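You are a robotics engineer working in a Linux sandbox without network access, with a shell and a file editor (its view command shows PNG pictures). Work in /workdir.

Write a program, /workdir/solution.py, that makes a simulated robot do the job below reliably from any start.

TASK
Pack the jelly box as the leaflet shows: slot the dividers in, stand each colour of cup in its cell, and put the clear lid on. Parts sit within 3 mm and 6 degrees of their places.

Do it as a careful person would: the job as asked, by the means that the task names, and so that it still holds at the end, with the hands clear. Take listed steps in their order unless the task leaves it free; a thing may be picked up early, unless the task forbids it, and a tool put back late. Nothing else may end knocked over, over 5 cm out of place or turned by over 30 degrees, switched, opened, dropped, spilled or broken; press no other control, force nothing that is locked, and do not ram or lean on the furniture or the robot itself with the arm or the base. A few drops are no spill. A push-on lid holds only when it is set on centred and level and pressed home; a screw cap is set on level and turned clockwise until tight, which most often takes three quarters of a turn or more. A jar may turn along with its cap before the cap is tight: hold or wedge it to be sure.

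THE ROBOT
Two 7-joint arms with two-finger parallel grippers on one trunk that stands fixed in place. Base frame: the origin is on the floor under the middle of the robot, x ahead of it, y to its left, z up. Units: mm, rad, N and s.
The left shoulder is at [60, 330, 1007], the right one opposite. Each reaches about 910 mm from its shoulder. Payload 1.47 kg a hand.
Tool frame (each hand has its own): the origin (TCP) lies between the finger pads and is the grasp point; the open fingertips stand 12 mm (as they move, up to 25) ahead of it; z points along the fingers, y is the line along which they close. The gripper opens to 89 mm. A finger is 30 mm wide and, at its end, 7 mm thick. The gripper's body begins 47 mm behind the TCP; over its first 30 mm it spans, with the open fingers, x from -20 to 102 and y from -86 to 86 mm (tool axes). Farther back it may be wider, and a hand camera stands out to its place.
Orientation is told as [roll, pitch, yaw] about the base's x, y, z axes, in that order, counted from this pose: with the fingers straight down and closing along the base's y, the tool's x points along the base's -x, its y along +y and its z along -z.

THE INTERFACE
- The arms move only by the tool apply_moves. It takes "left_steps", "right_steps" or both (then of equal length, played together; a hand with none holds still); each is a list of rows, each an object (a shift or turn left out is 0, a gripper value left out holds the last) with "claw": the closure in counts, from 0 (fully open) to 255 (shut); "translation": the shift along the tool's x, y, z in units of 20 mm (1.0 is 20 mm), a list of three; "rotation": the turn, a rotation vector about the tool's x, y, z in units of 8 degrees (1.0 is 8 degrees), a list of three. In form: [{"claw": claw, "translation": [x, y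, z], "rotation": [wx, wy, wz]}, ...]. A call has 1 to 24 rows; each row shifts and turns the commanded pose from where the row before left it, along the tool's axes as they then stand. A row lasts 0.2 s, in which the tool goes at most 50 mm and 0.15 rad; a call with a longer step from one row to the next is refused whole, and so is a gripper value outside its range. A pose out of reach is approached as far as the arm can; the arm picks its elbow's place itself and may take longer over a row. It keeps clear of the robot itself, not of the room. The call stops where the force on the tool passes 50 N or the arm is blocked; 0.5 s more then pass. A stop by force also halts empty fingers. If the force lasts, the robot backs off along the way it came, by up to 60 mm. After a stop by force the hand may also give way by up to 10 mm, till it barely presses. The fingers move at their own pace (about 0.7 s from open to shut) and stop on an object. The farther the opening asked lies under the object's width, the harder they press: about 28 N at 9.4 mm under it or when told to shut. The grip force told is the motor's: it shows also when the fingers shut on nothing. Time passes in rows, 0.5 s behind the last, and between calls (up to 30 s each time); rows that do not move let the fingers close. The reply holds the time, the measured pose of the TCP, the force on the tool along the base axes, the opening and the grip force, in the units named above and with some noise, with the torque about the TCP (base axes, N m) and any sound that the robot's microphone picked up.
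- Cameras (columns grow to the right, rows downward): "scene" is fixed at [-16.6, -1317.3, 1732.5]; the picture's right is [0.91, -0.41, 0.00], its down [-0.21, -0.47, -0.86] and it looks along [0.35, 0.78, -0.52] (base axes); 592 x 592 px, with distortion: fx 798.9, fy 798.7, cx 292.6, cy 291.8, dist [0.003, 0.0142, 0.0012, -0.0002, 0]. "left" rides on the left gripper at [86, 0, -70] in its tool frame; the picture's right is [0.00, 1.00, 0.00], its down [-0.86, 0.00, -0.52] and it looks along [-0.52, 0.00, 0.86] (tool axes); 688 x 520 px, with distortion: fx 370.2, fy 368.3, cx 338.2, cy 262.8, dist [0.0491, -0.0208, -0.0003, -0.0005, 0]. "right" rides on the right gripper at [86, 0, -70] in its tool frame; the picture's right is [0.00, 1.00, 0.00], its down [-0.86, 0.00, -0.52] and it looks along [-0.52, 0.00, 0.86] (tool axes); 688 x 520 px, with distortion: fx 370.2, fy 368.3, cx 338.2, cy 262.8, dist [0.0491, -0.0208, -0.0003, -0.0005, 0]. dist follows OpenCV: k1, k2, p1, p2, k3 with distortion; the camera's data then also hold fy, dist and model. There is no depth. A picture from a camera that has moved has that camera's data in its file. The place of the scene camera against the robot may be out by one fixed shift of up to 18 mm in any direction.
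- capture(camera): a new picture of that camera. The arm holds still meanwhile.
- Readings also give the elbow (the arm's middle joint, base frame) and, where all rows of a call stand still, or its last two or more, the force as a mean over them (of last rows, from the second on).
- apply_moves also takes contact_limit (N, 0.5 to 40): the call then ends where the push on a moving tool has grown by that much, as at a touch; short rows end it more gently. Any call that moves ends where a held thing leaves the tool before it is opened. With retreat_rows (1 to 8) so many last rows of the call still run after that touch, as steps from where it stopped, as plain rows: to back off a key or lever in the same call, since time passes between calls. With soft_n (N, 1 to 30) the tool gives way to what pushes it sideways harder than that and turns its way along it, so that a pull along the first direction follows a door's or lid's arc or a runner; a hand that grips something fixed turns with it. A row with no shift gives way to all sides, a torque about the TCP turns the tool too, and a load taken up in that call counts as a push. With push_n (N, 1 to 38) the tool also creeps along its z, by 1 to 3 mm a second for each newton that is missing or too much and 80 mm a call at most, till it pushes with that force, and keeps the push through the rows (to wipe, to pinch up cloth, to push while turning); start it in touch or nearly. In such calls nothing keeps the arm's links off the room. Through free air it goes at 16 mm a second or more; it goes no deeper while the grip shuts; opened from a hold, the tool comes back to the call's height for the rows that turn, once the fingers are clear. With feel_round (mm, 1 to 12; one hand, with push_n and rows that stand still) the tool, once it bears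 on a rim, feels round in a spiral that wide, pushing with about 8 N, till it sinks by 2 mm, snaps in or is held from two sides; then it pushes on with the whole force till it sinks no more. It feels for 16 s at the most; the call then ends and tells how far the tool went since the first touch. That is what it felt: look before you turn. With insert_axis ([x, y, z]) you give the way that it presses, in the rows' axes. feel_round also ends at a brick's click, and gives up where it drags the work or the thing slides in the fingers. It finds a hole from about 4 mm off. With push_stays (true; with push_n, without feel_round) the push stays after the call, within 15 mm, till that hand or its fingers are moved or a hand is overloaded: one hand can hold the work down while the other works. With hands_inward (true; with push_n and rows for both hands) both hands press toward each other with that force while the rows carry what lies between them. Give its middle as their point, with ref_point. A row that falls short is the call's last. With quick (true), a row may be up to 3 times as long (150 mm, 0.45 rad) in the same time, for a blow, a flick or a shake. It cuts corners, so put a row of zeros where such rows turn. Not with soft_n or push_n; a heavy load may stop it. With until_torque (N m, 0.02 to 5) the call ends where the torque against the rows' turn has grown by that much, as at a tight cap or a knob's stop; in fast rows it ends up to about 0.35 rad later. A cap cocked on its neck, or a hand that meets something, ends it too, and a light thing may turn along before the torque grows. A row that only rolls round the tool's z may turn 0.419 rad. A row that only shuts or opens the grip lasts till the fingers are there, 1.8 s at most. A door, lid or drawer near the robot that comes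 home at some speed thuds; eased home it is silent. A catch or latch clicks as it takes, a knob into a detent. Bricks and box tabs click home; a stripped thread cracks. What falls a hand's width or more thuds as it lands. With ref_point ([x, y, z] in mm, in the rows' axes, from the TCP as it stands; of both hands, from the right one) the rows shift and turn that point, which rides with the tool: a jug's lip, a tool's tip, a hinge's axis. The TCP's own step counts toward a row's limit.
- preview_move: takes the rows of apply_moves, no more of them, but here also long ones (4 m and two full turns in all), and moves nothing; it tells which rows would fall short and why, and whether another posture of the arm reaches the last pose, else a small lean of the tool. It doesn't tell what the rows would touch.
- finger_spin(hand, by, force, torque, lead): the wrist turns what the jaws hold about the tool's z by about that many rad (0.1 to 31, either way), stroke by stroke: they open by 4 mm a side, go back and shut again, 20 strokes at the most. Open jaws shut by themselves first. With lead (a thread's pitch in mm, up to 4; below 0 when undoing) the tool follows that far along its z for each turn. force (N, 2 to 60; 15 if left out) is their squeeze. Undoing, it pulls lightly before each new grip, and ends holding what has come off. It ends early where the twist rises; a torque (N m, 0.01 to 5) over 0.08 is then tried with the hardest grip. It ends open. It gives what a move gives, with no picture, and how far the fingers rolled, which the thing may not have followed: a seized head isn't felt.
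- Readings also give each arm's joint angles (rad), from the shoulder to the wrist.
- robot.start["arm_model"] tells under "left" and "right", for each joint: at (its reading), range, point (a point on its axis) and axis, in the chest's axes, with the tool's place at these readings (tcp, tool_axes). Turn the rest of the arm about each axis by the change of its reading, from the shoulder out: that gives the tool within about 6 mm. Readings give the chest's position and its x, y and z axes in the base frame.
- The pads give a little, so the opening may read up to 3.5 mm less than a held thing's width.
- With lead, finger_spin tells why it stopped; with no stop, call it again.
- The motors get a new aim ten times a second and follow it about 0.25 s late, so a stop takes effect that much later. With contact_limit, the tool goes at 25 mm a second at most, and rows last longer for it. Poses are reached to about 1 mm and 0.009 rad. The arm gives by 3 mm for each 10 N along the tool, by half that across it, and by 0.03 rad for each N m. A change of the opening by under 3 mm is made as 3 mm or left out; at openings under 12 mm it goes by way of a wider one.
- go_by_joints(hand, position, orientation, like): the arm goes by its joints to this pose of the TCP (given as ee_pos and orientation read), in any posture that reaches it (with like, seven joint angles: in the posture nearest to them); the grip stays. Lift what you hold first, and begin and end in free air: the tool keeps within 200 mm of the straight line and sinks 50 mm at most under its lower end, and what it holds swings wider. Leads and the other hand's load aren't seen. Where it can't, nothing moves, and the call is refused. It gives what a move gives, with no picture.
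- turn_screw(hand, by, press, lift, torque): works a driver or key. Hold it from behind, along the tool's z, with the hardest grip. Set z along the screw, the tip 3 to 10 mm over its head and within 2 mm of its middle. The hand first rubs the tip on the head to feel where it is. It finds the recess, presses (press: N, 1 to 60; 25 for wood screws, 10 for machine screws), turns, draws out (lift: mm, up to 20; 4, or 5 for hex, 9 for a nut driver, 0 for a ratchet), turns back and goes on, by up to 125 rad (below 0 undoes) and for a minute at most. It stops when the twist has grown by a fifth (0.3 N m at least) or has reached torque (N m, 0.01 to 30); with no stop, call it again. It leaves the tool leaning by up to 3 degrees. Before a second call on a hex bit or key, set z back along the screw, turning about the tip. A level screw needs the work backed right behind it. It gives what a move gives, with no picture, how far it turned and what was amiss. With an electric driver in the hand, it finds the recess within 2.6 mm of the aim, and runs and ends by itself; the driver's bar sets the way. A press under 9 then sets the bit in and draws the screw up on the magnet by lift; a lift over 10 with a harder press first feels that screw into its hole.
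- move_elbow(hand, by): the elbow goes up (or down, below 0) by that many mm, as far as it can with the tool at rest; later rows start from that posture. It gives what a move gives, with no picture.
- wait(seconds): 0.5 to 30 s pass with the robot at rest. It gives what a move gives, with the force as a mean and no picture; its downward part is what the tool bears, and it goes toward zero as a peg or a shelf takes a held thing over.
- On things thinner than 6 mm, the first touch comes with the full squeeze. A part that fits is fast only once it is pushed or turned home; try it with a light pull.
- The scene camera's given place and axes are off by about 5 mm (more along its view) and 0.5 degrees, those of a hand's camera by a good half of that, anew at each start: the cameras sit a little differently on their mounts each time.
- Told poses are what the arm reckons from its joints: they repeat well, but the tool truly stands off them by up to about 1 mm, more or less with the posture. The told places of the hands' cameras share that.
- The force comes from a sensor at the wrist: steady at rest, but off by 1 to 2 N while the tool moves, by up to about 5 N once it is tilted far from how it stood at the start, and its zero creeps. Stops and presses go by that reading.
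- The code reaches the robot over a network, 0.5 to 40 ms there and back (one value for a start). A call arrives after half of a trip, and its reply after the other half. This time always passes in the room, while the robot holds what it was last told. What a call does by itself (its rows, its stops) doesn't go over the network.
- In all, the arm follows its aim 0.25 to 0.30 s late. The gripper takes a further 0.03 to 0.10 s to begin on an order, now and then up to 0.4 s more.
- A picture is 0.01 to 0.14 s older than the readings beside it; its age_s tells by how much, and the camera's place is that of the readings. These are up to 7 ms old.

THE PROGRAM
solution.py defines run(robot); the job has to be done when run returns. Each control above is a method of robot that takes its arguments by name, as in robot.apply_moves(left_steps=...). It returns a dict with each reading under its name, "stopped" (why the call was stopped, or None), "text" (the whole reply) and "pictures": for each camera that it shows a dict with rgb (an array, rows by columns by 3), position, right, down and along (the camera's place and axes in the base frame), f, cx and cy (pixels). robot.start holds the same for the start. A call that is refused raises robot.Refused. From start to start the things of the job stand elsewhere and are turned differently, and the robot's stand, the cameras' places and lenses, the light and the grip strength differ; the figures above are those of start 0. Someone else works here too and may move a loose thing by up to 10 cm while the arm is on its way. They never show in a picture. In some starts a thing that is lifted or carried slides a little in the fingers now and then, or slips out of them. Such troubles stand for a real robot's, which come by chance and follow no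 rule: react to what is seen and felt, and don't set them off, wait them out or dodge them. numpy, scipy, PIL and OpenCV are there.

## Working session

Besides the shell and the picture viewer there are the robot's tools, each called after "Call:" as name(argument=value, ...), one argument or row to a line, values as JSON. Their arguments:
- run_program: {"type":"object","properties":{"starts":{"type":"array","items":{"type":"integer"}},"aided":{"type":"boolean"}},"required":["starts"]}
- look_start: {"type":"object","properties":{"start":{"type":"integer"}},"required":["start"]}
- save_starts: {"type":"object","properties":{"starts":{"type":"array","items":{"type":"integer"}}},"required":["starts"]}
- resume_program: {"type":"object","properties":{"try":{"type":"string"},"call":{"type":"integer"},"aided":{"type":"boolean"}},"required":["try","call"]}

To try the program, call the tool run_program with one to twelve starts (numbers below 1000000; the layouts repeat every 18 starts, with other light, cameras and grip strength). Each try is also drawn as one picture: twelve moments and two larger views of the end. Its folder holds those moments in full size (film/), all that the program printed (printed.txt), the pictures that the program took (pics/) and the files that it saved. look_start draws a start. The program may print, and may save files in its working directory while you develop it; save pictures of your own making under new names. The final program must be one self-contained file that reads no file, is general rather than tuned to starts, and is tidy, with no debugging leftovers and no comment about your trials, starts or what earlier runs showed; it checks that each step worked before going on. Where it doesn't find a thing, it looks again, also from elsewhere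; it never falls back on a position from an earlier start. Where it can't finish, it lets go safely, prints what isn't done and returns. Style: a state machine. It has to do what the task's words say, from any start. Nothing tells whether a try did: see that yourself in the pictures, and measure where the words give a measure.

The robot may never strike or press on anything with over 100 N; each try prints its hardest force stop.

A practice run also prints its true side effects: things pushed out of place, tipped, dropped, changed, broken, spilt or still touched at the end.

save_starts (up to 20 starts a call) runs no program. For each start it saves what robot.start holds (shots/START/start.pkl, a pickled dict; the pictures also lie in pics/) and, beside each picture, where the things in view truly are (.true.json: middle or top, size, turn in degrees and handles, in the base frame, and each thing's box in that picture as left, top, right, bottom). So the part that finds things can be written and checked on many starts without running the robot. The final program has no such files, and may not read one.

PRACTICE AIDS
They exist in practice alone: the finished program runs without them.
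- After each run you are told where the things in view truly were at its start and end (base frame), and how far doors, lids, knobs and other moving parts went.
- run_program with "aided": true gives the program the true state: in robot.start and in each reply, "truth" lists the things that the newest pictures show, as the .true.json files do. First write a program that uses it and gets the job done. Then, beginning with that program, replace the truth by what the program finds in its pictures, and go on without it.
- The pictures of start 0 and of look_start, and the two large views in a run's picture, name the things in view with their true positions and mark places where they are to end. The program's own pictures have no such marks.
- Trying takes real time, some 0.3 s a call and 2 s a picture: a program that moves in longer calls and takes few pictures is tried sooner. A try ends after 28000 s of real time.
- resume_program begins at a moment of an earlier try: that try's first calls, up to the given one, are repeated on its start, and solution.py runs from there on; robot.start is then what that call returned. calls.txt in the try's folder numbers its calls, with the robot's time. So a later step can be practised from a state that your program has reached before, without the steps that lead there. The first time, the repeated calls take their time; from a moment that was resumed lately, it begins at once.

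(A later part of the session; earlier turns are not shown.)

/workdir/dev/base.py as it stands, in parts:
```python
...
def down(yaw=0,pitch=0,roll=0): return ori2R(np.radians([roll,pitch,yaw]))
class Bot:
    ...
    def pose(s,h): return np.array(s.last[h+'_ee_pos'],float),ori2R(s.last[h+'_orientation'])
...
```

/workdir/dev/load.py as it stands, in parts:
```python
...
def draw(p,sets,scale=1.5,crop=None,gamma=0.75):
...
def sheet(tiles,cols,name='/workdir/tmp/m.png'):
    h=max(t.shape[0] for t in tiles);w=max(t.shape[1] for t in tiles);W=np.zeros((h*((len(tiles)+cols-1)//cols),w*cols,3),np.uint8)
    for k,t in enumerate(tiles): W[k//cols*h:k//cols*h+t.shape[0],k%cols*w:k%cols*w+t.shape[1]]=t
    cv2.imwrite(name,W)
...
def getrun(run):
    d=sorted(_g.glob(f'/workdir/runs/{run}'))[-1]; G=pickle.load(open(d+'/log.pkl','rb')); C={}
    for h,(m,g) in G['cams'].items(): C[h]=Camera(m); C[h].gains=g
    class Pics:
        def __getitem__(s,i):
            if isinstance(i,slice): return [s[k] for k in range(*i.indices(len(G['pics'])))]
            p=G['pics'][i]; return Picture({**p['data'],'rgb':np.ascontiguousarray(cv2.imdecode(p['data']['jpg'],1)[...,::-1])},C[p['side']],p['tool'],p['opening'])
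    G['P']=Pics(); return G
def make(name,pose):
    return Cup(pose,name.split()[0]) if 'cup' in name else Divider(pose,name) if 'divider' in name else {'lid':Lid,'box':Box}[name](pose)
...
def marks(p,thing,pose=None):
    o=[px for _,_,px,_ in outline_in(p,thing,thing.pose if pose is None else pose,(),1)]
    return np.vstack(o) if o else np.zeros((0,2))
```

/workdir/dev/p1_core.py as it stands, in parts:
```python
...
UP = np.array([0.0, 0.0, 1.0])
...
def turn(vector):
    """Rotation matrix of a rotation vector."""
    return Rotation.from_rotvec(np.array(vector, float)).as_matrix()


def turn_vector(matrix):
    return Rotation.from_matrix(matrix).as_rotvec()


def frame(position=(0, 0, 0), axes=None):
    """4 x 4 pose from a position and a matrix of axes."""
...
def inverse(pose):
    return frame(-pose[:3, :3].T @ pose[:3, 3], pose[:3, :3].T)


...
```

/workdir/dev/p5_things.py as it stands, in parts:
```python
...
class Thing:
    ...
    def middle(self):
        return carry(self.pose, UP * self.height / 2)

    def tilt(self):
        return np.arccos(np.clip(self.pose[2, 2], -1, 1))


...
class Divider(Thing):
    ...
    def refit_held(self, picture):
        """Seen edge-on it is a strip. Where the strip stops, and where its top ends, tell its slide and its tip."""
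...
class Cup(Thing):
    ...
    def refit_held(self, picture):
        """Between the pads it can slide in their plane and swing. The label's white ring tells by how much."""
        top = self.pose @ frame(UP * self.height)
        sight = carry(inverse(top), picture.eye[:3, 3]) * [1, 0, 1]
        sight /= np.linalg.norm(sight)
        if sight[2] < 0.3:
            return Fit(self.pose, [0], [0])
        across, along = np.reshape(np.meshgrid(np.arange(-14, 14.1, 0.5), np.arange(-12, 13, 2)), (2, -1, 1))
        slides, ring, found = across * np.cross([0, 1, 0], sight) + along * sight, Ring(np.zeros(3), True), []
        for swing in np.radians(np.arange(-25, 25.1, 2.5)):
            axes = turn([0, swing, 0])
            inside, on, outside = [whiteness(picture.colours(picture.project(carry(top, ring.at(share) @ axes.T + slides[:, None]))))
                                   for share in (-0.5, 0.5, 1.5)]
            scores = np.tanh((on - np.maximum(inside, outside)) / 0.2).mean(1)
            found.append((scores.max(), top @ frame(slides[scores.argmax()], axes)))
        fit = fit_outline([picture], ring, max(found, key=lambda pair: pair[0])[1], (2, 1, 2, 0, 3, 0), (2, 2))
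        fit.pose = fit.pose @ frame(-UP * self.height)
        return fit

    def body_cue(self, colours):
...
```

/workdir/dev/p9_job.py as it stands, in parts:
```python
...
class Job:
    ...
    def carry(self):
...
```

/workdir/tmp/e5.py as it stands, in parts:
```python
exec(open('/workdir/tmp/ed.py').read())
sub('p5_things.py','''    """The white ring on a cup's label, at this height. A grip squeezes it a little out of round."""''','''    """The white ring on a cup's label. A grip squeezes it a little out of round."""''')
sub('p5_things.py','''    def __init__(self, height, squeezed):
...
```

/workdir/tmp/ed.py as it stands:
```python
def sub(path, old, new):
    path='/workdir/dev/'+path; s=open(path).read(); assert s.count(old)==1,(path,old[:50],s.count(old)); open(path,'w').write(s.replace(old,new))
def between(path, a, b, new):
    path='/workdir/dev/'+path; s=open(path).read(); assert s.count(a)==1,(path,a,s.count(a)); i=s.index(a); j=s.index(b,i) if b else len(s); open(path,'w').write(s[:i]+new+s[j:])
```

```bash
cd /workdir && cat > tmp/e6.py <<'E'
exec(open('/workdir/tmp/ed.py').read())
sub('p5_things.py','''        fit.pose = fit.pose @ frame(-UP * self.height)
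        return fit
''','''        # Its distance and its swing show only roughly, and as a rule it slides straight down.
        seen = inverse(top) @ fit.pose
        slide, swing = seen[:3, 3] - np.clip(seen[0, 3] / sight[0], -4, 4) * sight, turn_vector(seen[:3, :3])
        fit.pose = top @ frame(slide, turn(swing * (np.linalg.norm(swing) > 0.07))) @ frame(-UP * self.height)
        return fit
''')
E
python3 tmp/e6.py; grep -E "^(20[0-9]|21[0-9]|22[0-9]|23[0-9]|24[0-9]) " runs/011_start7/log.txt | cut -c1-170; cat > tmp/b1.py <<'E'
exec(open('/workdir/dev/load.py').read())
G=getrun('011_start7')
for r in G['reads']:
    if 220<r[0]<242: print(r[0],r[2],r[4],r[7][:3,3],r[8],r[9] and 'STOP')
e=[e for e in G['events'] if e['n']==45 and 'long' in e.get('name','')][0]
for i in (42,43,44,49,50,51):
    print(i,[(t['name'][:5],t['centre'],t['tilt']) for t in G['pics'][i]['truth'] if 'long' in t['name'] or 'base' in t['name']])
sheet([draw(G['P'][i],[(marks(G['P'][i],make(e['name'],e['after'])),(0,0,255))],1.3) for i in (43,44)],2)
E
python3 tmp/b1.py
```

```text
200 fit long divider p40 [101  91 106] [112  92 106] moved [ 0.1 -0.   0.1] [0.  0.1 0.1] err[-0.3  0.8 -1.3] tilt 0/0 yaw0.0
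206 grip long divider right cost 0 10 [-0.3 -0.1 -0.7] 2.40 24.50 
209 == carry p41 cpu32
215 held long divider p41 [30] [30] moved [ 1.1 -0.   0. ] [0. 0. 0.] err[-0.7 -0.6 -0.6] tilt 0/0 yaw0.0
215 fit box p41 [232] [243] moved [0.5 0.4 0. ] [0.  0.  0.2] err[-0.2 -0.2 -0.4] tilt 0/0 yaw0.1
215 == align p42 cpu33
217 held long divider p42 [30] [30] moved [ 1.4  0.  -0.9] [-0. -2.  0.] err[ 0.1 -1.8 -2.4] tilt 2/1 yaw-0.1
217 fit box p42 [207] [216] moved [-0.1 -0.1  0. ] [ 0.   0.  -0.2] err[-0.1 -0.3 -0.4] tilt 0/0 yaw-0.1
217 == set_down p43 cpu33
220 leg 37 [0.2 0.9]
222 leg 32 [0.5 0.1]
223 leg 28 [-0.1  0. ]
224 leg 20 [-0.3  0. ]
226 leg 5 [ 1.1 -0.5]
231 down 8.10 [ 0.7 -0.1] [ -0.4  -1.5   3.2 440.   90.   50. ]
231 == let_go p43 cpu33
235 == verify p43 cpu33
242 fit box p44 [304] [314] moved [ 1.8 -0.9  0. ] [ 0.  0. -0.] err[-0.2  0.4 -0.4] tilt 0/0 yaw-0.1
242 fit box p44 [176] [181] moved [ 0.3  0.5 -0. ] [0. 0. 0.] err[-0.7  0.7 -0.4] tilt 0/0 yaw-0.1
242 fit long divider p44 [26 86] [112  92] moved [-0.6  0.7  0.5] [-0.  -0.4 -0.2] err[ -0.4  -0.8 -11.9] tilt 0/6 yaw-0.2
242 seat long divider [-1.5 -0.3  0.5] [0.1 0.4]
242 == choose p45 cpu33
242 == inspect p45 cpu33
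220.5 set_down 2.4 [625.1 -64.6 849. ] [ -0.1   0.3   0.  -40.  -30.  -10. ] None
221.7 set_down 2.4 [625.4 -65.4 844.3] [ -0.5   0.3   0.2 -50.  -70.  -10. ] None
222.7 set_down 2.4 [624.8 -65.5 839.8] [ -0.4   0.3   0.2 -40.  -50.  -10. ] None
224.1 set_down 2.4 [624.6 -65.5 833.4] [ -0.5   0.2   0.1 -40.  -70.    0. ] None
225.8 set_down 2.4 [626.  -66.  820.3] [ -1.5  -1.6   4.8 360.  -20.  100. ] None
227.0 set_down 2.4 [626.1 -65.7 820.3] [ -0.2   0.4   0.4 170.  -60.   30. ] STOP
227.8 set_down 2.4 [625.4 -65.8 820.6] [ -0.9  -0.9   2.6 390.  -30.   50. ] None
229.0 set_down 2.4 [625.4 -65.7 820.6] [ -0.6  -0.7   2.6 390.  -50.   40. ] None
229.7 set_down 2.4 [625.5 -65.7 820.5] [ -1.4  -1.2   3.8 400.  -10.   50. ] None
230.9 set_down 2.4 [625.6 -65.6 820.5] [ -1.   -0.9   3.8 360.  -10.   50. ] None
232.3 let_go 12.7 [625.5 -65.6 820.3] [  0.    0.2   0.  -20.  -10.    0. ] None
233.9 let_go 12.7 [625.4 -66.1 839.1] [  0.   -0.1  -0.2  10.    0.  -10. ] None
235.2 let_go 12.7 [624.9 -65.2 884. ] [ -0.4   0.6   0.  -90.  -60.  -10. ] None
237.8 verify 12.7 [601.3 -40.7 907.9] [ -0.4   0.1   0.3 -10.  -70.  -10. ] None
238.5 verify 12.7 [601.2 -40.7 907.8] [ -0.5   0.3   0.1 -50.  -70.  -10. ] None
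241.2 verify 12.7 [625.  -15.9 907.5] [ -0.4   0.5   0.  -70.  -70.    0. ] None
241.9 verify 12.7 [624.9 -16.  907.2] [  -0.6    0.4    0.1  -60.  -100.     0. ] None
42 [('blue ', [625.0, -40.0, 784.0], 0), ('long ', [610.0, -40.0, 826.0], 1)]
43 [('blue ', [626.0, -39.0, 784.0], 0), ('long ', [626.0, -39.0, 800.0], 6)]
44 [('blue ', [626.0, -39.0, 784.0], 0), ('long ', [626.0, -39.0, 800.0], 6)]
49 [('blue ', [626.0, -39.0, 784.0], 0), ('long ', [626.0, -39.0, 800.0], 6)]
50 [('blue ', [626.0, -38.0, 784.0], 0), ('long ', [626.0, -38.0, 788.0], 0)]
51 [('blue ', [626.0, -38.0, 784.0], 0), ('long ', [626.0, -38.0, 788.0], 0)]
```

View /workdir/tmp/m.png

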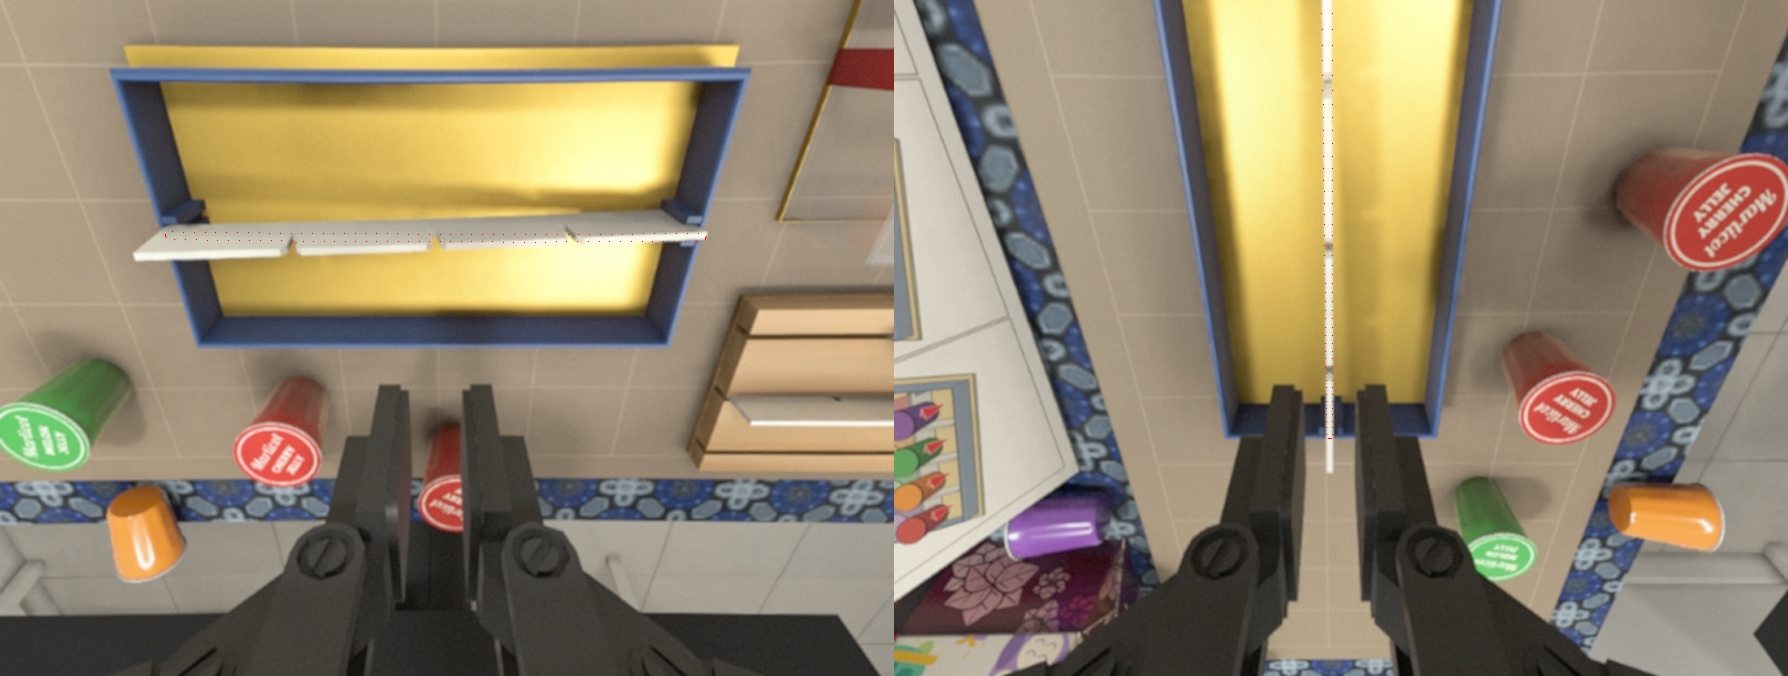

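```bash
cd /workdir && cat > tmp/d1.py <<'E'
exec(open('/workdir/dev/load.py').read())
np.set_printoptions(precision=1)
def tr(G,i,name,near):
    c=[t for t in G['pics'][i]['truth'] if name in t['name']]
    return min(c,key=lambda t:np.linalg.norm(near-t['centre'])) if c else None
for run in ('008_start0','008_start2','010_start0','010_start2','011_start3','011_start5','011_start7','011_start9','011_start12','011_start14'):
    G=getrun(run); E=G['events']; row=''
    for k,e in enumerate(E):
        if e['kind']!='held' or 'div' not in e['name']: continue
        i=e['n']-1; st=G['pics'][i]['state']; p=G['P'][i]; tool=p.tool
        if st=='carry': nominal=inverse(tool)@e['before']; row and print(row); row=f"{run[2:]:10s} {i:3d} {e['name'][:3]}"
        d=make(e['name'],tool@nominal); t=tr(G,i,e['name'],d.middle()); b=E[k+1]['after']; tb=tr(G,i,'box base',b[:3,3]); eb=(b[:3,3]+UP*15-tb['centre'])*[1,1,0]
        f=d.refit_held(p); m=inverse(d.pose)@f.pose
        e0=(d.middle()-t['centre']-eb)@d.pose[:3,:3]; e1=(carry(f.pose,UP*15)-t['centre']-eb)@d.pose[:3,:3]
        row+=f" | open x{e0[0]:5.1f} z{e0[2]:5.1f} meas x{e1[0]:5.1f} tip{np.degrees(turn_vector(m[:3,:3]))[1]:5.1f} ({np.degrees(d.tilt()):.0f}/{t['tilt']}) {'' if f.share>.3 else '?'}"
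    print(row)
E
python3 tmp/d1.py
```

```text
8_start0    70 lon | open x -0.2 z  0.8 meas x -0.2 tip  1.5 (0/0)  | open x  0.1 z  0.7 meas x  0.1 tip -2.5 (2/2) 
8_start0    77 sho | open x  0.4 z -0.0 meas x  0.5 tip  0.0 (0/1)  | open x  0.1 z -0.0 meas x  0.2 tip  0.5 (0/0) 
8_start0    84 sho | open x -0.6 z  2.5 meas x  0.5 tip  3.0 (0/4)  | open x -0.8 z  3.1 meas x  0.2 tip  3.5 (3/1) 
8_start0    91 sho | open x -0.5 z -0.8 meas x  0.3 tip  0.0 (0/0)  | open x -0.2 z -0.3 meas x  0.6 tip  0.0 (0/0) 
8_start2    41 lon | open x -3.1 z -2.0 meas x -0.2 tip  0.5 (0/0)  | open x -2.3 z -1.3 meas x  0.6 tip  0.5 (0/0) 
8_start2    48 sho | open x -1.7 z -0.6 meas x -0.5 tip  0.5 (0/0)  | open x -1.9 z -0.6 meas x -0.7 tip  0.5 (1/1) 
8_start2    55 sho | open x -2.3 z -0.0 meas x  0.7 tip  0.0 (0/0)  | open x -2.1 z -0.6 meas x  1.0 tip  0.0 (0/0) 
8_start2    86 sho | open x -0.1 z  1.3 meas x  0.3 tip  1.0 (0/0)  | open x -0.8 z  0.8 meas x -0.3 tip  1.0 (1/1) 
0_start0    41 lon | open x -1.0 z -1.1 meas x  3.0 tip  0.0 (0/0) ? | open x -0.8 z -1.1 meas x  0.7 tip  0.0 (0/0) 
0_start0    48 sho | open x -1.0 z -0.4 meas x -0.1 tip  0.0 (0/1)  | open x -1.0 z -0.8 meas x -0.2 tip -0.5 (0/1) 
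0_start0    55 sho | open x -1.2 z -1.0 meas x  0.2 tip  0.0 (0/0)  | open x -0.6 z -1.0 meas x  0.8 tip  0.0 (0/0) 
0_start0    87 sho | open x -0.8 z  2.4 meas x -0.2 tip  3.0 (0/3)  | open x -0.8 z  2.4 meas x -0.2 tip  3.0 (3/0) 
0_start2    41 lon | open x -1.2 z  5.1 meas x  1.1 tip -2.5 (0/3)  | open x -1.9 z  5.0 meas x  0.4 tip -2.5 (2/1) 
0_start2    48 sho | open x -1.0 z  0.1 meas x  0.1 tip  0.5 (0/0)  | open x -1.0 z  2.5 meas x  0.1 tip  4.5 (1/4) 
0_start2    55 sho | open x -1.7 z  0.6 meas x -0.2 tip  2.5 (0/2)  | open x -1.4 z  0.7 meas x  0.0 tip  2.5 (2/1) 
0_start2    62 sho | open x -1.2 z -0.3 meas x -0.1 tip  0.0 (0/1)  | open x -0.8 z  0.0 meas x  0.3 tip  0.0 (0/1) 
1_start3    41 lon | open x -0.4 z  1.7 meas x -0.8 tip  0.0 (0/0)  | open x  0.6 z  1.6 meas x  0.2 tip  0.0 (0/0) 
1_start3    48 sho | open x  0.2 z  1.0 meas x -0.1 tip  0.0 (0/0)  | open x -0.3 z  0.1 meas x -0.6 tip  0.0 (0/0) 
1_start3    55 sho | open x  1.1 z  1.9 meas x  0.7 tip  0.5 (0/0)  | open x  0.9 z  1.6 meas x  0.5 tip  0.0 (1/1) 
1_start3    62 sho | open x -0.4 z  0.2 meas x -0.4 tip  0.0 (0/1)  | open x  0.4 z -0.0 meas x  0.4 tip  0.0 (0/1) 
1_start5    41 lon | open x -1.0 z -0.7 meas x  0.3 tip  0.0 (0/0)  | open x -0.8 z -1.6 meas x  0.4 tip  0.0 (0/0) 
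1_start5    48 sho | open x  0.7 z -0.8 meas x  0.7 tip  0.0 (0/0)  | open x  0.9 z -0.6 meas x  0.9 tip  0.0 (0/0) 
1_start5    55 sho | open x -1.1 z  0.7 meas x -0.4 tip  0.5 (0/0)  | open x -0.3 z  1.3 meas x  0.4 tip  0.5 (1/0) 
1_start5    62 sho | open x  0.3 z  0.9 meas x  0.5 tip  0.0 (0/2)  | open x  0.1 z  1.1 meas x  0.5 tip  0.0 (0/2) 
1_start7    41 lon | open x -0.8 z -0.6 meas x  0.3 tip  0.0 (0/0)  | open x -1.0 z -1.6 meas x  1.4 tip -2.0 (0/1) 
1_start7    48 sho | open x -1.6 z -2.0 meas x  0.1 tip  0.0 (0/0)  | open x -2.0 z -2.0 meas x -0.5 tip  0.0 (1/1) 
1_start7    55 sho | open x -0.3 z -2.4 meas x  0.2 tip  0.0 (0/0)  | open x -0.4 z -2.4 meas x  0.1 tip  0.0 (0/0) 
1_start7    62 sho | open x -1.7 z -2.4 meas x -0.5 tip  0.5 (0/1)  | open x -1.0 z -2.2 meas x  0.1 tip  0.5 (1/0) 
1_start9    41 lon | open x -1.2 z -2.1 meas x -0.1 tip  0.0 (0/1)  | open x -1.5 z -1.5 meas x -0.4 tip  0.0 (0/1) 
1_start9    48 sho | open x -0.8 z -1.6 meas x -0.4 tip  0.0 (0/1)  | open x -0.6 z -2.1 meas x -0.2 tip  0.0 (0/0) 
1_start9    55 sho | open x -1.7 z -3.3 meas x -0.2 tip -1.0 (0/1)  | open x -1.3 z -3.0 meas x  0.2 tip -0.5 (1/1) 
1_start9    62 sho | open x -0.8 z -2.8 meas x -0.6 tip  0.0 (0/1)  | open x -1.2 z -2.8 meas x -1.0 tip  0.0 (0/1) 
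1_start12   77 lon | open x -0.4 z -1.4 meas x  0.0 tip  0.0 (0/0)  | open x -0.3 z -1.0 meas x  0.3 tip  0.0 (0/0) 
1_start12   84 sho | open x -0.1 z  1.0 meas x  0.7 tip  0.0 (0/0)  | open x  0.2 z  1.2 meas x  1.0 tip  0.0 (0/0) 
1_start12   91 sho | open x -0.7 z -3.4 meas x  0.4 tip  0.0 (0/0)  | open x -1.4 z -3.3 meas x -0.3 tip  0.0 (0/0) 
1_start12   98 sho | open x -0.4 z -1.7 meas x -0.1 tip  0.0 (0/0)  | open x -0.7 z -1.4 meas x -0.4 tip  0.0 (0/0) 
1_start14   41 lon | open x -0.6 z -1.6 meas x -0.3 tip  0.0 (0/1)  | open x -1.2 z -1.4 meas x -0.9 tip  0.0 (0/0) 
1_start14   48 sho | open x -0.5 z -0.0 meas x  0.0 tip  0.5 (0/0)  | open x -0.0 z -0.6 meas x  0.4 tip  0.5 (1/1) 
1_start14   55 sho | open x -0.1 z  0.1 meas x  0.1 tip  0.0 (0/1)  | open x -0.5 z  0.4 meas x -0.2 tip  0.0 (0/1) 
```

```bash
cd /workdir && cat > tmp/d2.py <<'E'
exec(open('/workdir/dev/load.py').read())
for run in ('010_start0','010_start2','011_start3','011_start5','011_start7','011_start9','011_start12','011_start14'):
    G=getrun(run); row=[]; 
    for r in G['reads']:
        if r[2]=='set_down' and 'cup' not in r[6]: row.append(r)
        elif row:
            f=row[0][8]; z=row[-1][7][2,3]
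            print(run[2:],row[0][6][:3],' '.join(f"{q[7][2,3]-z:.0f}:{(q[8]-f)[2]:.1f}/{np.hypot(*(q[8]-f)[3:5]):.0f}" for q in row[1:9]),'end',f"{(row[-1][8]-f)[2]:.1f}/{np.hypot(*(row[-1][8]-f)[3:5]):.0f}"); row=[]
E
python3 tmp/d2.py
```

```text
0_start0 lon 38:0.1/41 33:0.0/58 30:0.0/63 21:-0.1/51 6:0.3/81 0:0.9/133 0:1.3/184 0:2.6/342 end 3.4/300
0_start0 sho 38:-0.2/22 32:0.2/22 28:0.3/40 21:0.0/20 5:0.2/50 0:1.0/81 0:2.5/76 0:3.0/36 end 3.1/94
0_start0 sho 38:-0.2/10 33:-0.5/32 31:-0.4/30 21:-0.4/20 6:-0.4/67 0:0.2/36 0:1.7/71 0:2.5/22 end 4.3/67
0_start0 sho 35:-0.2/41 31:-0.1/45 27:-0.1/64 19:0.0/22 4:0.0/30 0:0.4/36 0:1.8/50 0:2.5/50 end 4.0/51
0_start0 lid 39:0.1/22 33:-0.1/51 30:-0.2/0 22:0.9/57 7:0.1/110 0:1.3/45 0:1.6/117 -0:2.1/160 end 3.1/150
0_start2 lon 34:-0.1/45 29:0.0/10 25:0.1/14 17:0.0/50 2:0.0/42 0:1.0/141 0:2.8/320 0:2.8/330 end 3.2/380
0_start2 sho 36:0.1/28 31:0.2/22 28:0.1/71 20:-0.4/20 5:0.1/78 0:0.2/85 0:2.4/32 0:2.4/50 end 4.3/64
0_start2 sho 38:0.0/40 33:-0.4/102 30:-0.1/134 22:-0.3/104 6:0.1/108 0:0.0/112 0:2.3/141 0:2.5/142 end 4.3/177
0_start2 sho 38:-0.4/94 33:0.0/72 29:-0.6/100 20:0.0/36 6:0.2/86 0:0.8/32 0:2.5/57 0:2.7/71 end 4.1/157
0_start2 lid 37:0.0/0 32:0.0/10 28:0.2/10 21:0.1/32 5:0.1/14 0:1.1/28 0:2.4/63 0:3.1/30 end 3.1/30
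1_start3 lon 36:0.1/32 32:0.1/71 28:-0.1/94 20:-0.1/32 4:-0.1/71 0:0.5/90 0:2.0/184 0:2.7/168 end 4.7/192
1_start3 sho 37:0.0/71 33:-0.5/76 28:-0.2/120 21:-0.3/71 5:-0.2/67 0:0.6/125 0:2.2/166 0:2.4/157 end 4.0/191
1_start3 sho 35:-0.3/22 32:-0.2/42 26:0.1/50 19:-0.1/60 4:-0.1/22 0:0.6/45 0:1.4/92 0:2.4/150 end 4.5/136
1_start3 sho 38:0.1/22 32:0.0/22 29:0.1/10 22:0.2/30 21:-0.2/41 21:-0.2/70 21:-0.1/58 21:-0.1/54 end 4.8/158
1_start3 lid 36:-0.1/50 30:-0.2/58 27:1.1/98 18:0.2/141 3:0.4/32 0:0.7/50 0:2.0/45 0:2.0/86 end 3.6/135
1_start5 lon 39:0.1/100 35:-0.2/100 30:0.1/67 23:0.2/51 7:0.0/81 0:0.5/14 0:2.0/14 0:3.2/240 end 3.2/240
1_start5 sho 39:0.0/10 35:0.2/22 30:0.2/10 22:0.0/50 7:0.1/10 0:0.6/10 -0:1.5/42 0:2.1/98 end 3.9/54
1_start5 sho 37:0.2/100 32:0.2/60 28:0.1/40 20:0.0/36 6:0.3/10 0:0.5/28 0:2.2/86 0:2.8/85 end 4.0/117
1_start5 sho 36:0.1/58 30:0.3/50 28:0.3/28 19:0.5/63 4:0.3/58 0:0.8/67 0:1.8/71 0:1.8/120 end 4.0/240
1_start7 lon 28:-0.6/81 24:-0.4/42 19:-0.4/64 13:-0.5/50 -0:4.2/447 -0:-0.2/253 0:2.0/475 0:2.0/473 end 3.2/449
1_start7 sho 40:-0.3/117 33:-0.1/67 30:-0.4/57 20:-0.1/64 15:-0.8/22 16:0.1/50 16:0.1/76 15:-0.1/28 end 4.0/71
1_start7 sho 38:-0.3/42 34:-0.4/40 29:-0.3/92 21:0.3/45 6:-0.1/22 0:0.7/73 0:2.2/113 0:2.6/106 end 4.2/161
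1_start7 sho 39:0.0/40 34:-0.2/22 30:-0.5/28 22:-0.3/64 7:-0.3/67 0:0.2/40 0:1.4/54 0:2.1/30 end 3.7/14
1_start9 lon 38:-0.2/36 32:-0.1/45 30:0.1/32 21:-0.1/30 6:0.5/54 -0:0.9/30 0:1.7/257 0:2.2/247 end 3.7/461
1_start9 sho 38:0.2/41 34:0.1/50 29:0.0/50 21:0.2/50 6:0.1/86 0:0.3/54 0:2.3/51 0:2.7/51 end 4.4/90
1_start9 sho 39:0.0/14 34:-0.1/72 30:0.0/41 22:0.1/20 6:-0.2/20 0:0.7/61 0:2.2/110 0:2.6/124 end 4.2/130
1_start9 sho 38:0.6/54 35:-0.1/41 30:-0.3/78 22:0.1/80 7:0.1/10 0:1.0/71 0:2.1/61 0:2.2/73 end 3.8/132
1_start9 lid 37:0.2/10 32:0.2/63 29:0.2/61 20:0.1/58 5:0.1/103 0:0.9/81 0:2.5/81 0:3.1/72 end 3.1/72
1_start12 lon 38:-0.2/51 34:-0.2/42 30:0.1/22 21:0.1/64 7:0.1/58 0:0.9/110 0:2.4/14 0:2.2/270 end 3.8/292
1_start12 sho 37:0.3/50 30:0.4/14 27:0.3/22 19:0.4/20 4:0.4/14 0:0.8/10 0:2.3/14 0:3.0/51 end 4.3/22
1_start12 sho 40:0.1/14 34:0.0/50 31:-0.3/51 22:-0.2/32 8:0.0/14 0:0.1/28 0:2.0/50 0:2.1/51 end 4.1/50
1_start12 sho 39:-0.2/42 34:0.1/42 29:-0.1/32 22:1.2/90 6:0.0/41 0:0.7/22 0:1.8/70 0:2.4/60 end 3.9/124
1_start12 lid 38:0.1/22 33:0.1/10 30:-0.2/45 21:0.1/36 6:-0.1/22 0:0.7/51 0:0.4/42 0:2.1/41 end 4.4/36
1_start14 lon 39:0.1/22 34:0.0/22 30:0.1/22 22:0.0/14 7:0.1/10 0:0.4/22 0:2.0/67 0:3.0/275 end 3.3/332
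1_start14 sho 37:-0.2/30 34:0.0/67 28:-0.2/54 20:0.2/22 6:0.1/41 0:0.4/42 0:2.0/32 0:2.5/60 end 4.0/50
1_start14 sho 36:0.1/10 33:0.0/22 26:0.0/14 19:0.2/10 5:0.4/10 0:0.5/22 0:2.1/51 0:2.8/58 end 4.1/92
```

```bash
cd /workdir && wc -l dev/p*.py && cat dev/p9_job.py
```

```text
  146 dev/p1_core.py
  106 dev/p2_picture.py
  175 dev/p3_fit.py
   60 dev/p4_stereo.py
  377 dev/p5_things.py
  208 dev/p6_find.py
  186 dev/p7_arm.py
  134 dev/p8_plan.py
  406 dev/p9_job.py
 1798 total


# ---------------------------------------------------------------- the job

STEPS = ((0,), (1, 2, 3), (4, 5, 6, 7), (8, 9, 10, 11), (12,))
MOUTH = 37.0
# yaw from the direction of the reach, and where the box's middle is to lie in the tool's frame
CALIBRATION_VIEWS = ((40, (30, 0, 250)), (40, (0, 70, 170)), (40, (0, -70, 170)), (130, (0, 0, 165)),
                     (220, (0, 0, 165)), (310, (0, 0, 165)), (310, (0, 0, 130)))


def tool_yaw(pose):
    return np.arctan2(-pose[0, 1], pose[1, 1])


class Job:
    """The state machine: each state is a method that returns the next state, or None at the end."""

    def __init__(self, robot):
        self.robot = robot
        self.arms = [Arm(robot, "right"), Arm(robot, "left")]
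        self.room = Room(self.arms, min(arm.pose[2, 3] for arm in self.arms) - 40)
        self.pairs, self.surveys, self.calibrated = [], 0, False
        self.seated, self.contents_checked = {}, False
        self.move, self.place, self.origin, self.views, self.target = None, None, None, [], None
        self.nudge, self.tries, self.carries, self.complaints = np.zeros(3), 0, 0, []

    def run(self):
        state = self.survey
        while state is not None:
            try:
                trace('state', self, state)  # DEV
                state = state()
            except (Setback, self.robot.Refused) as setback:
                print("setback:", setback)
                say('SETBACK', setback)  # DEV
                self.complaints.append(str(setback))
                hopeless = len(self.complaints) > 12 or self.complaints[-4:] == [str(setback)] * 4
                state = self.give_up if hopeless else self.recover

    # ---- helpers

    def park(self, arm):
        if not arm.parked:
            travel(self.room, arm, arm.linkage.solve(arm.parking)[0][0])
            arm.parked = True

    def take_over(self, arm):
        """Makes room for an arm by parking the other."""
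        for other in self.arms:
            if other is not arm:
                self.park(other)
        self.arm = arm

    def look_at(self, target, **wishes):
        joints = viewpoint(self.room, self.arm, target, **wishes)
        if joints is None:
            raise Setback(f"the {self.arm.side} hand finds no place to look from")
        travel(self.room, self.arm, joints)
        return self.arm.look()

    def look_twice(self, thing, yaw, height=120):
        """Pictures of a thing from two sides, the first one across the yaw."""
        wishes = dict(spot=(24, 0, height), period=np.pi, ignored=(thing,))
        first = self.look_at(thing.middle(), yaw=yaw + np.pi / 2, **wishes)
        return [first, self.look_at(thing.middle(), yaw=tool_yaw(first.tool) + np.pi / 2, **wishes)]

    def put_box(self, pose):
        """Notes the box's pose; what is seated in it goes along."""
        box = self.room.box
        if pose[:3, 0] @ box.pose[:3, 0] < 0:
            pose = pose @ flat(0, 0, 0, np.pi)
        for thing in self.seated.values():
            thing.pose = pose @ inverse(box.pose) @ thing.pose
        box.pose = pose

    def loose(self):
        return [thing for thing in self.room.things if thing not in self.seated.values()]

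    def goal_of(self, index):
        return self.room.box.pose @ self.room.box.places()[index][1]

    def goals(self):
        return self.move.goals if self.place is None else [(0, self.goal_of(self.place))]

    def is_seated(self, thing, index, within):
        off = inverse(self.goal_of(index)) @ thing.pose
        shift = carry(off, UP * thing.height / 2) - UP * thing.height / 2
        turned = 0 if isinstance(thing, Cup) else abs(wrap(yaw_of(off), np.pi))
        say('seat', thing.name, shift.round(1), np.degrees([turned, thing.tilt()]).round(1))  # DEV
        return np.hypot(*shift[:2]) < within and shift[2] < 3 and max(turned, thing.tilt()) < np.radians(4)

    # ---- states: getting to know the table

    def survey(self):
        """Each hand takes pairs of pictures over its half of the table; a repeat looks from other places."""
        self.pairs, (dx, dy, dz) = [], ((0, 0, 0), (50, 70, 0), (-20, -70, 40))[self.surveys % 3]
        self.surveys += 1
        for arm in sorted(self.arms, key=lambda arm: arm is not self.arm):
            self.take_over(arm)
            arm.set_opening(0)
            inner, outer = (-20, -270) if arm.outward < 0 else (180, 450)
            for x, y, lean in ((370, inner, 0), (560, inner, 0), (510, inner, -25),
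                               (510, outer, -25), (560, outer, 0), (370, outer, 0)):
                yaws = np.radians([0, 20, -20, 40, -40])
                poses = [frame((x + dx, y + dy - 25, 1120 + dz), pointing(yaw, np.radians(lean))) for yaw in yaws]
                cost, joints = rate(self.room, arm, poses, arm.opening)
                if np.isfinite(cost).any():
                    travel(self.room, arm, joints[np.argmin(cost + 30 * np.abs(yaws))])
                    first = arm.look()
                    arm.glide(arm.pose @ frame((0, 50, 0)), 30)
                    self.pairs.append((first, arm.look()))
        return self.recognise if self.calibrated else self.find_table

    def survey_points(self):
        return agreed_points([DepthMap(*pair) for pair in self.pairs])

    def find_table(self):
        points = self.survey_points()
        level = table_level(points) + Board.height / 2
        fit = find_box(sum(self.pairs, ()), level)
        say('table', level, fit.pose[:3, 3], fit.share)  # DEV
        if fit.share < 0.15:
            raise Setback("the box is not to be seen")
        self.room.box = Box(fit.pose)
        self.room.floor = level - Board.height
        self.room.map_clutter(points)
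        return self.calibrate_cameras

    def calibrate_cameras(self):
        """Each hand looks at the box from all sides; the nearer one also feels how high its floor lies."""
        box = self.room.box
        nearer, farther = sorted(self.arms, key=lambda arm: np.linalg.norm(arm.linkage.shoulder - box.pose[:3, 3]))
        for arm in (nearer, farther):
            self.take_over(arm)
            reach = box.pose[:3, 3] - arm.linkage.shoulder
            pictures = [self.look_at(box.pose[:3, 3], spot=spot, yaw=np.arctan2(reach[1], reach[0]) + np.radians(yaw))
                        for yaw, spot in CALIBRATION_VIEWS]
            if arm is nearer:
                box.pose = calibrate(pictures, box, 10)
                box.pose[2, 3] = self.feel_floor() - FLOOR
            box.pose = calibrate(pictures, box, 0)
        self.room.floor, self.calibrated = box.pose[2, 3] - Board.height, True
        return self.recognise

    def feel_floor(self):
        """The height at which the shut fingers touch the box's floor."""
        arm, start = self.arm, carry(self.room.box.pose, UP * (FLOOR + 14))
        leans, yaws = np.radians(np.meshgrid([0, 12, -12, 24, -24], np.arange(0, 360, 15))).reshape(2, -1)
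        poses = [frame(start, pointing(yaw, lean)) @ frame(-UP * tip_reach(0)) for yaw, lean in zip(yaws, leans)]
        cost, joints = rate(self.room, arm, poses, 0, HOVER)
        best = np.argmin(cost + 100 * np.abs(leans))
        if np.isinf(cost[best]):
            raise Setback("the box is out of reach")
        travel(self.room, arm, joints[best])
        touched = arm.glide(poses[best], 4, contact_limit=3) and not arm.glide(shifted(poses[best], -UP * 22), 1, contact_limit=2)
        height = carry(arm.pose, hand_skin(0)[0])[:, 2].min() + 0.3 * max(arm.wrench[2], 0)
        say('touch', touched, height, arm.wrench[:3])  # DEV
        arm.rise(HOVER + 14)
        if not touched:
            raise Setback("the box's floor is not where it seemed to be")
        return height

    def recognise(self):
        room, pictures, seated = self.room, sum(self.pairs, ()), list(self.seated.values())
        level = room.box.pose[2, 3]
        fit = find_box(pictures, level)
        if fit.share < 0.3:
            raise Setback("the box is not to be seen")
        self.put_box(fit.pose)
        room.board = find_board(pictures, level)
        room.holder = find_holder(pictures, room.board, room.box)
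        wanted = [name for index, (name, _) in enumerate(Box.places()) if index not in self.seated]
        room.things = (seated + find_dividers(pictures, room.board, room.box, wanted) + find_lid(pictures, level)
                       + find_cups(pictures, room.board, room.box, seated))
        room.map_clutter(self.survey_points())
        trace('world', self)  # DEV
        return self.choose

    # ---- states: one carry

    def choose(self):
        """Plans the next carry: into the box if that can be done, else to a place from which it can."""
        room, places = self.room, self.room.box.places()
        step = next((step for step in STEPS if any(index not in self.seated for index in step)), None)
        if step is None:
            return self.finish
        if step == STEPS[-1] and not self.contents_checked:
            return self.check_contents
        self.carries += 1
        if self.carries > 26:
            return self.give_up
        wanted = [index for index in step if index not in self.seated]
        strays = [thing for thing in self.loose() if room.box.holds(thing.middle())]
        pool = strays or [thing for thing in self.loose() if any(places[index][0] == thing.name for index in wanted)]
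        if strays:
            wanted.sort(key=lambda index: np.linalg.norm(self.goal_of(index)[:3, 3] - strays[0].pose[:3, 3]))
        for self.place in wanted:
            moves = [plan_move(room, self.arms, thing, [(0, self.goal_of(self.place))])
                     for thing in pool if thing.name == places[self.place][0]]
            if any(moves):
                self.move = min(filter(None, moves), key=lambda move: move.cost)
                return self.inspect
        self.place = None
        for stage in range(2):
            for thing in pool:
                self.move = plan_move(room, self.arms, thing, self.resting_places(thing, stage))
                if self.move:
                    return self.inspect
        names = ", ".join(places[index][0] for index in wanted)
        raise Setback(f"no way to get hold of: {names}" if pool else f"not found: {names}")

    def resting_places(self, thing, stage):
        """Goals on the board: upright at first; a cup that can't be stood up at once is laid down handily."""
        level = self.room.board.top()
        if not isinstance(thing, Cup):
            return []
        if stage == 0:
            return [(cost, flat(x, y, level)) for cost, x, y in free_spots(self.room, self.arms, thing, 24)]
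        return [(cost, Cup.lying(x, y, level, heading)) for cost, x, y in free_spots(self.room, self.arms, thing, 36)
                for heading in np.radians(np.arange(0, 360, 30))]

    def measure(self, thing, pictures):
        """Corrects a thing's pose from close pictures, the last of which must still show it there."""
        fit = thing.refit(pictures, self.room.covers(thing))
        trace('fit', self, thing, fit)  # DEV
        if fit.share < 0.3 or fit.hits[-1] < 0.2 * fit.seen[-1]:
            raise Setback(f"the {thing.name} is not where it was")
        thing.pose = fit.pose

    def inspect(self):
        """Measures the thing from near by and plans again with what that shows."""
        thing = self.move.thing
        self.take_over(self.move.arm)
        self.arm.set_opening(self.move.grip.wide)
        self.views = self.look_twice(thing, yaw_of(thing.pose) if not isinstance(thing, Cup) or thing.tilt() > 0.3
                                     else tool_yaw(self.arm.pose) + np.pi / 2)
        self.measure(thing, self.views)
        self.move = plan_move(self.room, [self.arm], thing, self.goals())
        return self.grasp if self.move else self.choose

    def grasp(self):
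        arm, thing, grip = self.arm, self.move.thing, self.move.grip
        _, _, pose, above = best_pose(self.room, arm, thing, [(0, thing.pose)], grip.pose, grip.wide)
        travel(self.room, arm, above)
        self.measure(thing, self.views + [arm.look()])
        pose = min(tool_poses(thing, thing.pose, grip.pose), key=lambda option: gap_between(option, pose)[1])
        arm.glide(shifted(pose, UP * 36))
        if arm.glide(shifted(pose, UP * 20), 4, contact_limit=4):
            arm.glide(pose, 3, contact_limit=4)
        miss, arm.grip = (inverse(arm.pose) @ pose)[:3, 3], grip
        if np.linalg.norm(miss) < 2.5:
            arm.set_opening(grip.tight)
            if arm.squeeze < 7 and grip.tight:
                arm.set_opening(grip.tight - 3)
        say('grip', thing.name, arm.side, 'cost', round(grip.cost), round(self.move.cost), miss, arm.opening, arm.squeeze, arm.stopped or '')  # DEV
        if not arm.holds():
            arm.set_opening(grip.wide)
            arm.rise(HOVER)
            raise Setback(f"the fingers missed the {thing.name}")
        arm.load, arm.load_pose = thing, frame(miss * [1, 0, 1]) @ inverse(grip.pose)
        self.origin, self.nudge, self.tries = pose @ inverse(grip.pose), np.zeros(3), 0
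        arm.rise(20, 4)
        arm.rise(HOVER - 20)
        return self.carry

    def check_box(self, picture):
        """Corrects the box's pose from a picture. Tells whether it was still there."""
        fit = self.room.box.refit([picture], self.room.covers(self.room.box))
        trace('fit', self, self.room.box, fit)  # DEV
        if fit.share > 0.35:
            self.put_box(fit.pose)
        return fit.share > 0.35

    def hold_over(self, height):
        """Holds the load over its goal, looks at both and aims anew. Tells whether the box is still there."""
        arm, thing = self.arm, self.move.thing
        arm.glide(shifted(self.target, UP * height + self.target[:3, 1] * thing.aside), 8)
        picture = arm.look()
        fit = arm.carried().refit_held(picture)
        trace('held', self, thing, fit)  # DEV
        if fit.share > 0.3:
            arm.load_pose = inverse(arm.pose) @ fit.pose
        if self.place is not None and not self.check_box(picture):
            return False
        options = [pose for _, goal in self.goals() for pose in tool_poses(thing, goal, inverse(arm.load_pose))]
        self.target = shifted(min(options, key=lambda pose: np.dot(gap_between(pose, self.target), (1, 100))), self.nudge)
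        if self.room.hand_room(arm, self.target[None], self.move.grip.loose, (thing,))[0] < -1:
            raise Setback(f"the {thing.name} can't be set down as it is held")
        return True

    def carry(self):
        arm, thing = self.arm, self.move.thing
        cost, _, self.target, above = best_pose(
            self.room, arm, thing, self.goals(), inverse(arm.load_pose), self.move.grip.loose, (thing,))
        if np.isinf(cost):
            raise Setback(f"the {thing.name} can't be set down as it is held")
        travel(self.room, arm, above)
        return self.align if self.hold_over(HOVER) else self.search_box

    def align(self):
        return self.set_down if self.hold_over(MOUTH) else self.search_box

    def search_box(self):
        box = self.room.box
        self.arm.rise(HOVER - MOUTH)
        pictures = [self.look_at(box.middle(), spot=(30, side * 60, 270)) for side in (-1, 1)]
        fit = find_box(pictures, box.pose[2, 3], box.pose[:2, 3] + [[-260], [260]], self.arm.carried().covers())
        self.tries += 3
        if fit.share < 0.35 or self.tries > 9:
            raise Setback("the box is not where it was")
        self.put_box(fit.pose)
        return self.carry

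    def set_down(self):
        """Lowers the load till it bears. If it catches on the way, the torque tells where, and so which way to shift it."""
        arm, thing, borne = self.arm, self.move.thing, None
        free = arm.weigh()
        for height, force in thing.legs:
            if borne is None:
                borne = arm.lower(shifted(self.target, UP * height), force, free)
                if height > 0: say('leg', height, (arm.pose[:2, 3] - self.target[:2, 3]))  # DEV
        short = arm.pose[2, 3] - self.target[2, 3]
        say('down', round(short, 1), (arm.pose[:2, 3] - self.target[:2, 3]), borne)  # DEV
        if short < 9:
            return self.let_go
        foot = arm.carried().pose[:3, 3] - arm.pose[:3, 3]
        spot = np.cross(UP, borne[3:] - np.cross(foot, borne[:3]))
        self.nudge, self.tries = self.nudge + thing.dodge * spot / np.linalg.norm(spot), self.tries + 1
        say('caught at', spot / borne[2], 'nudge', self.nudge)  # DEV
        arm.rise(MOUTH - short, 5)
        if self.tries > 9:
            raise Setback(f"the {thing.name} doesn't go in")
        return self.align

    def let_go(self):
        arm = self.arm
        arm.load.pose, arm.load = self.target @ arm.load_pose, None
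        arm.set_opening(self.move.grip.loose)
        arm.rise(20, 5)
        arm.rise(HOVER - 20)
        return self.choose if self.place is None else self.verify

    def verify(self):
        """Looks whether the thing sits in its place. If not, it stays loose and is taken again."""
        thing = self.move.thing
        pictures = self.look_twice(thing, yaw_of(self.goal_of(self.place)))
        if not isinstance(thing, Lid) and not any([self.check_box(picture) for picture in pictures]):
            raise Setback("the box is not where it was")
        self.measure(thing, pictures)
        if self.is_seated(thing, self.place, 2.0):
            self.seated[self.place] = thing
        return self.choose

    def check_contents(self):
        """Before the lid goes on, all the cups must still sit right."""
        box = self.room.box
        pictures = self.look_twice(box, yaw_of(box.pose), 180)
        if not any([self.check_box(picture) for picture in pictures]):
            raise Setback("the box is not where it was")
        for index in STEPS[2] + STEPS[3]:
            cup = self.seated.pop(index)
            self.measure(cup, pictures)
            if self.is_seated(cup, index, 2.4):
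                self.seated[index] = cup
        self.contents_checked = len(self.seated) == STEPS[-1][0]
        box.rings = [Ring(carry(inverse(box.pose) @ cup.pose, UP * cup.height))
                     for cup in self.seated.values() if isinstance(cup, Cup) and self.contents_checked]
        return self.choose

    # ---- states: trouble and the end

    def recover(self):
        """Puts a load back where it came from; with empty hands, looks at the whole table afresh."""
        arm, self.contents_checked = self.arm, False
        if arm.load is not None and not arm.holds():
            self.room.things.remove(arm.load)
            arm.load = None
            arm.rise(max(self.room.floor + 120 - arm.pose[2, 3], 0))
        if arm.load is None:
            return self.survey
        self.move.goals, self.place, self.nudge, self.tries = [(0, self.origin)], None, np.zeros(3), 0
        return self.carry

    def give_up(self):
        try:
            if self.arm.load is not None:
                self.arm.load = None
                self.arm.glide(shifted(self.arm.pose, -UP * 300), 3, contact_limit=3)
                self.arm.set_opening(self.move.grip.loose)
                self.arm.rise(HOVER)
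            for arm in self.arms:
                self.park(arm)
        except (Setback, self.robot.Refused) as setback:
            print("setback:", setback)
        print("Not done:", ", ".join(name for index, (name, _) in enumerate(Box.places()) if index not in self.seated))

    def finish(self):
        for arm in self.arms:
            self.park(arm)
        print("The box is packed and the lid is on.")


def run(robot):
    Job(robot).run()
```

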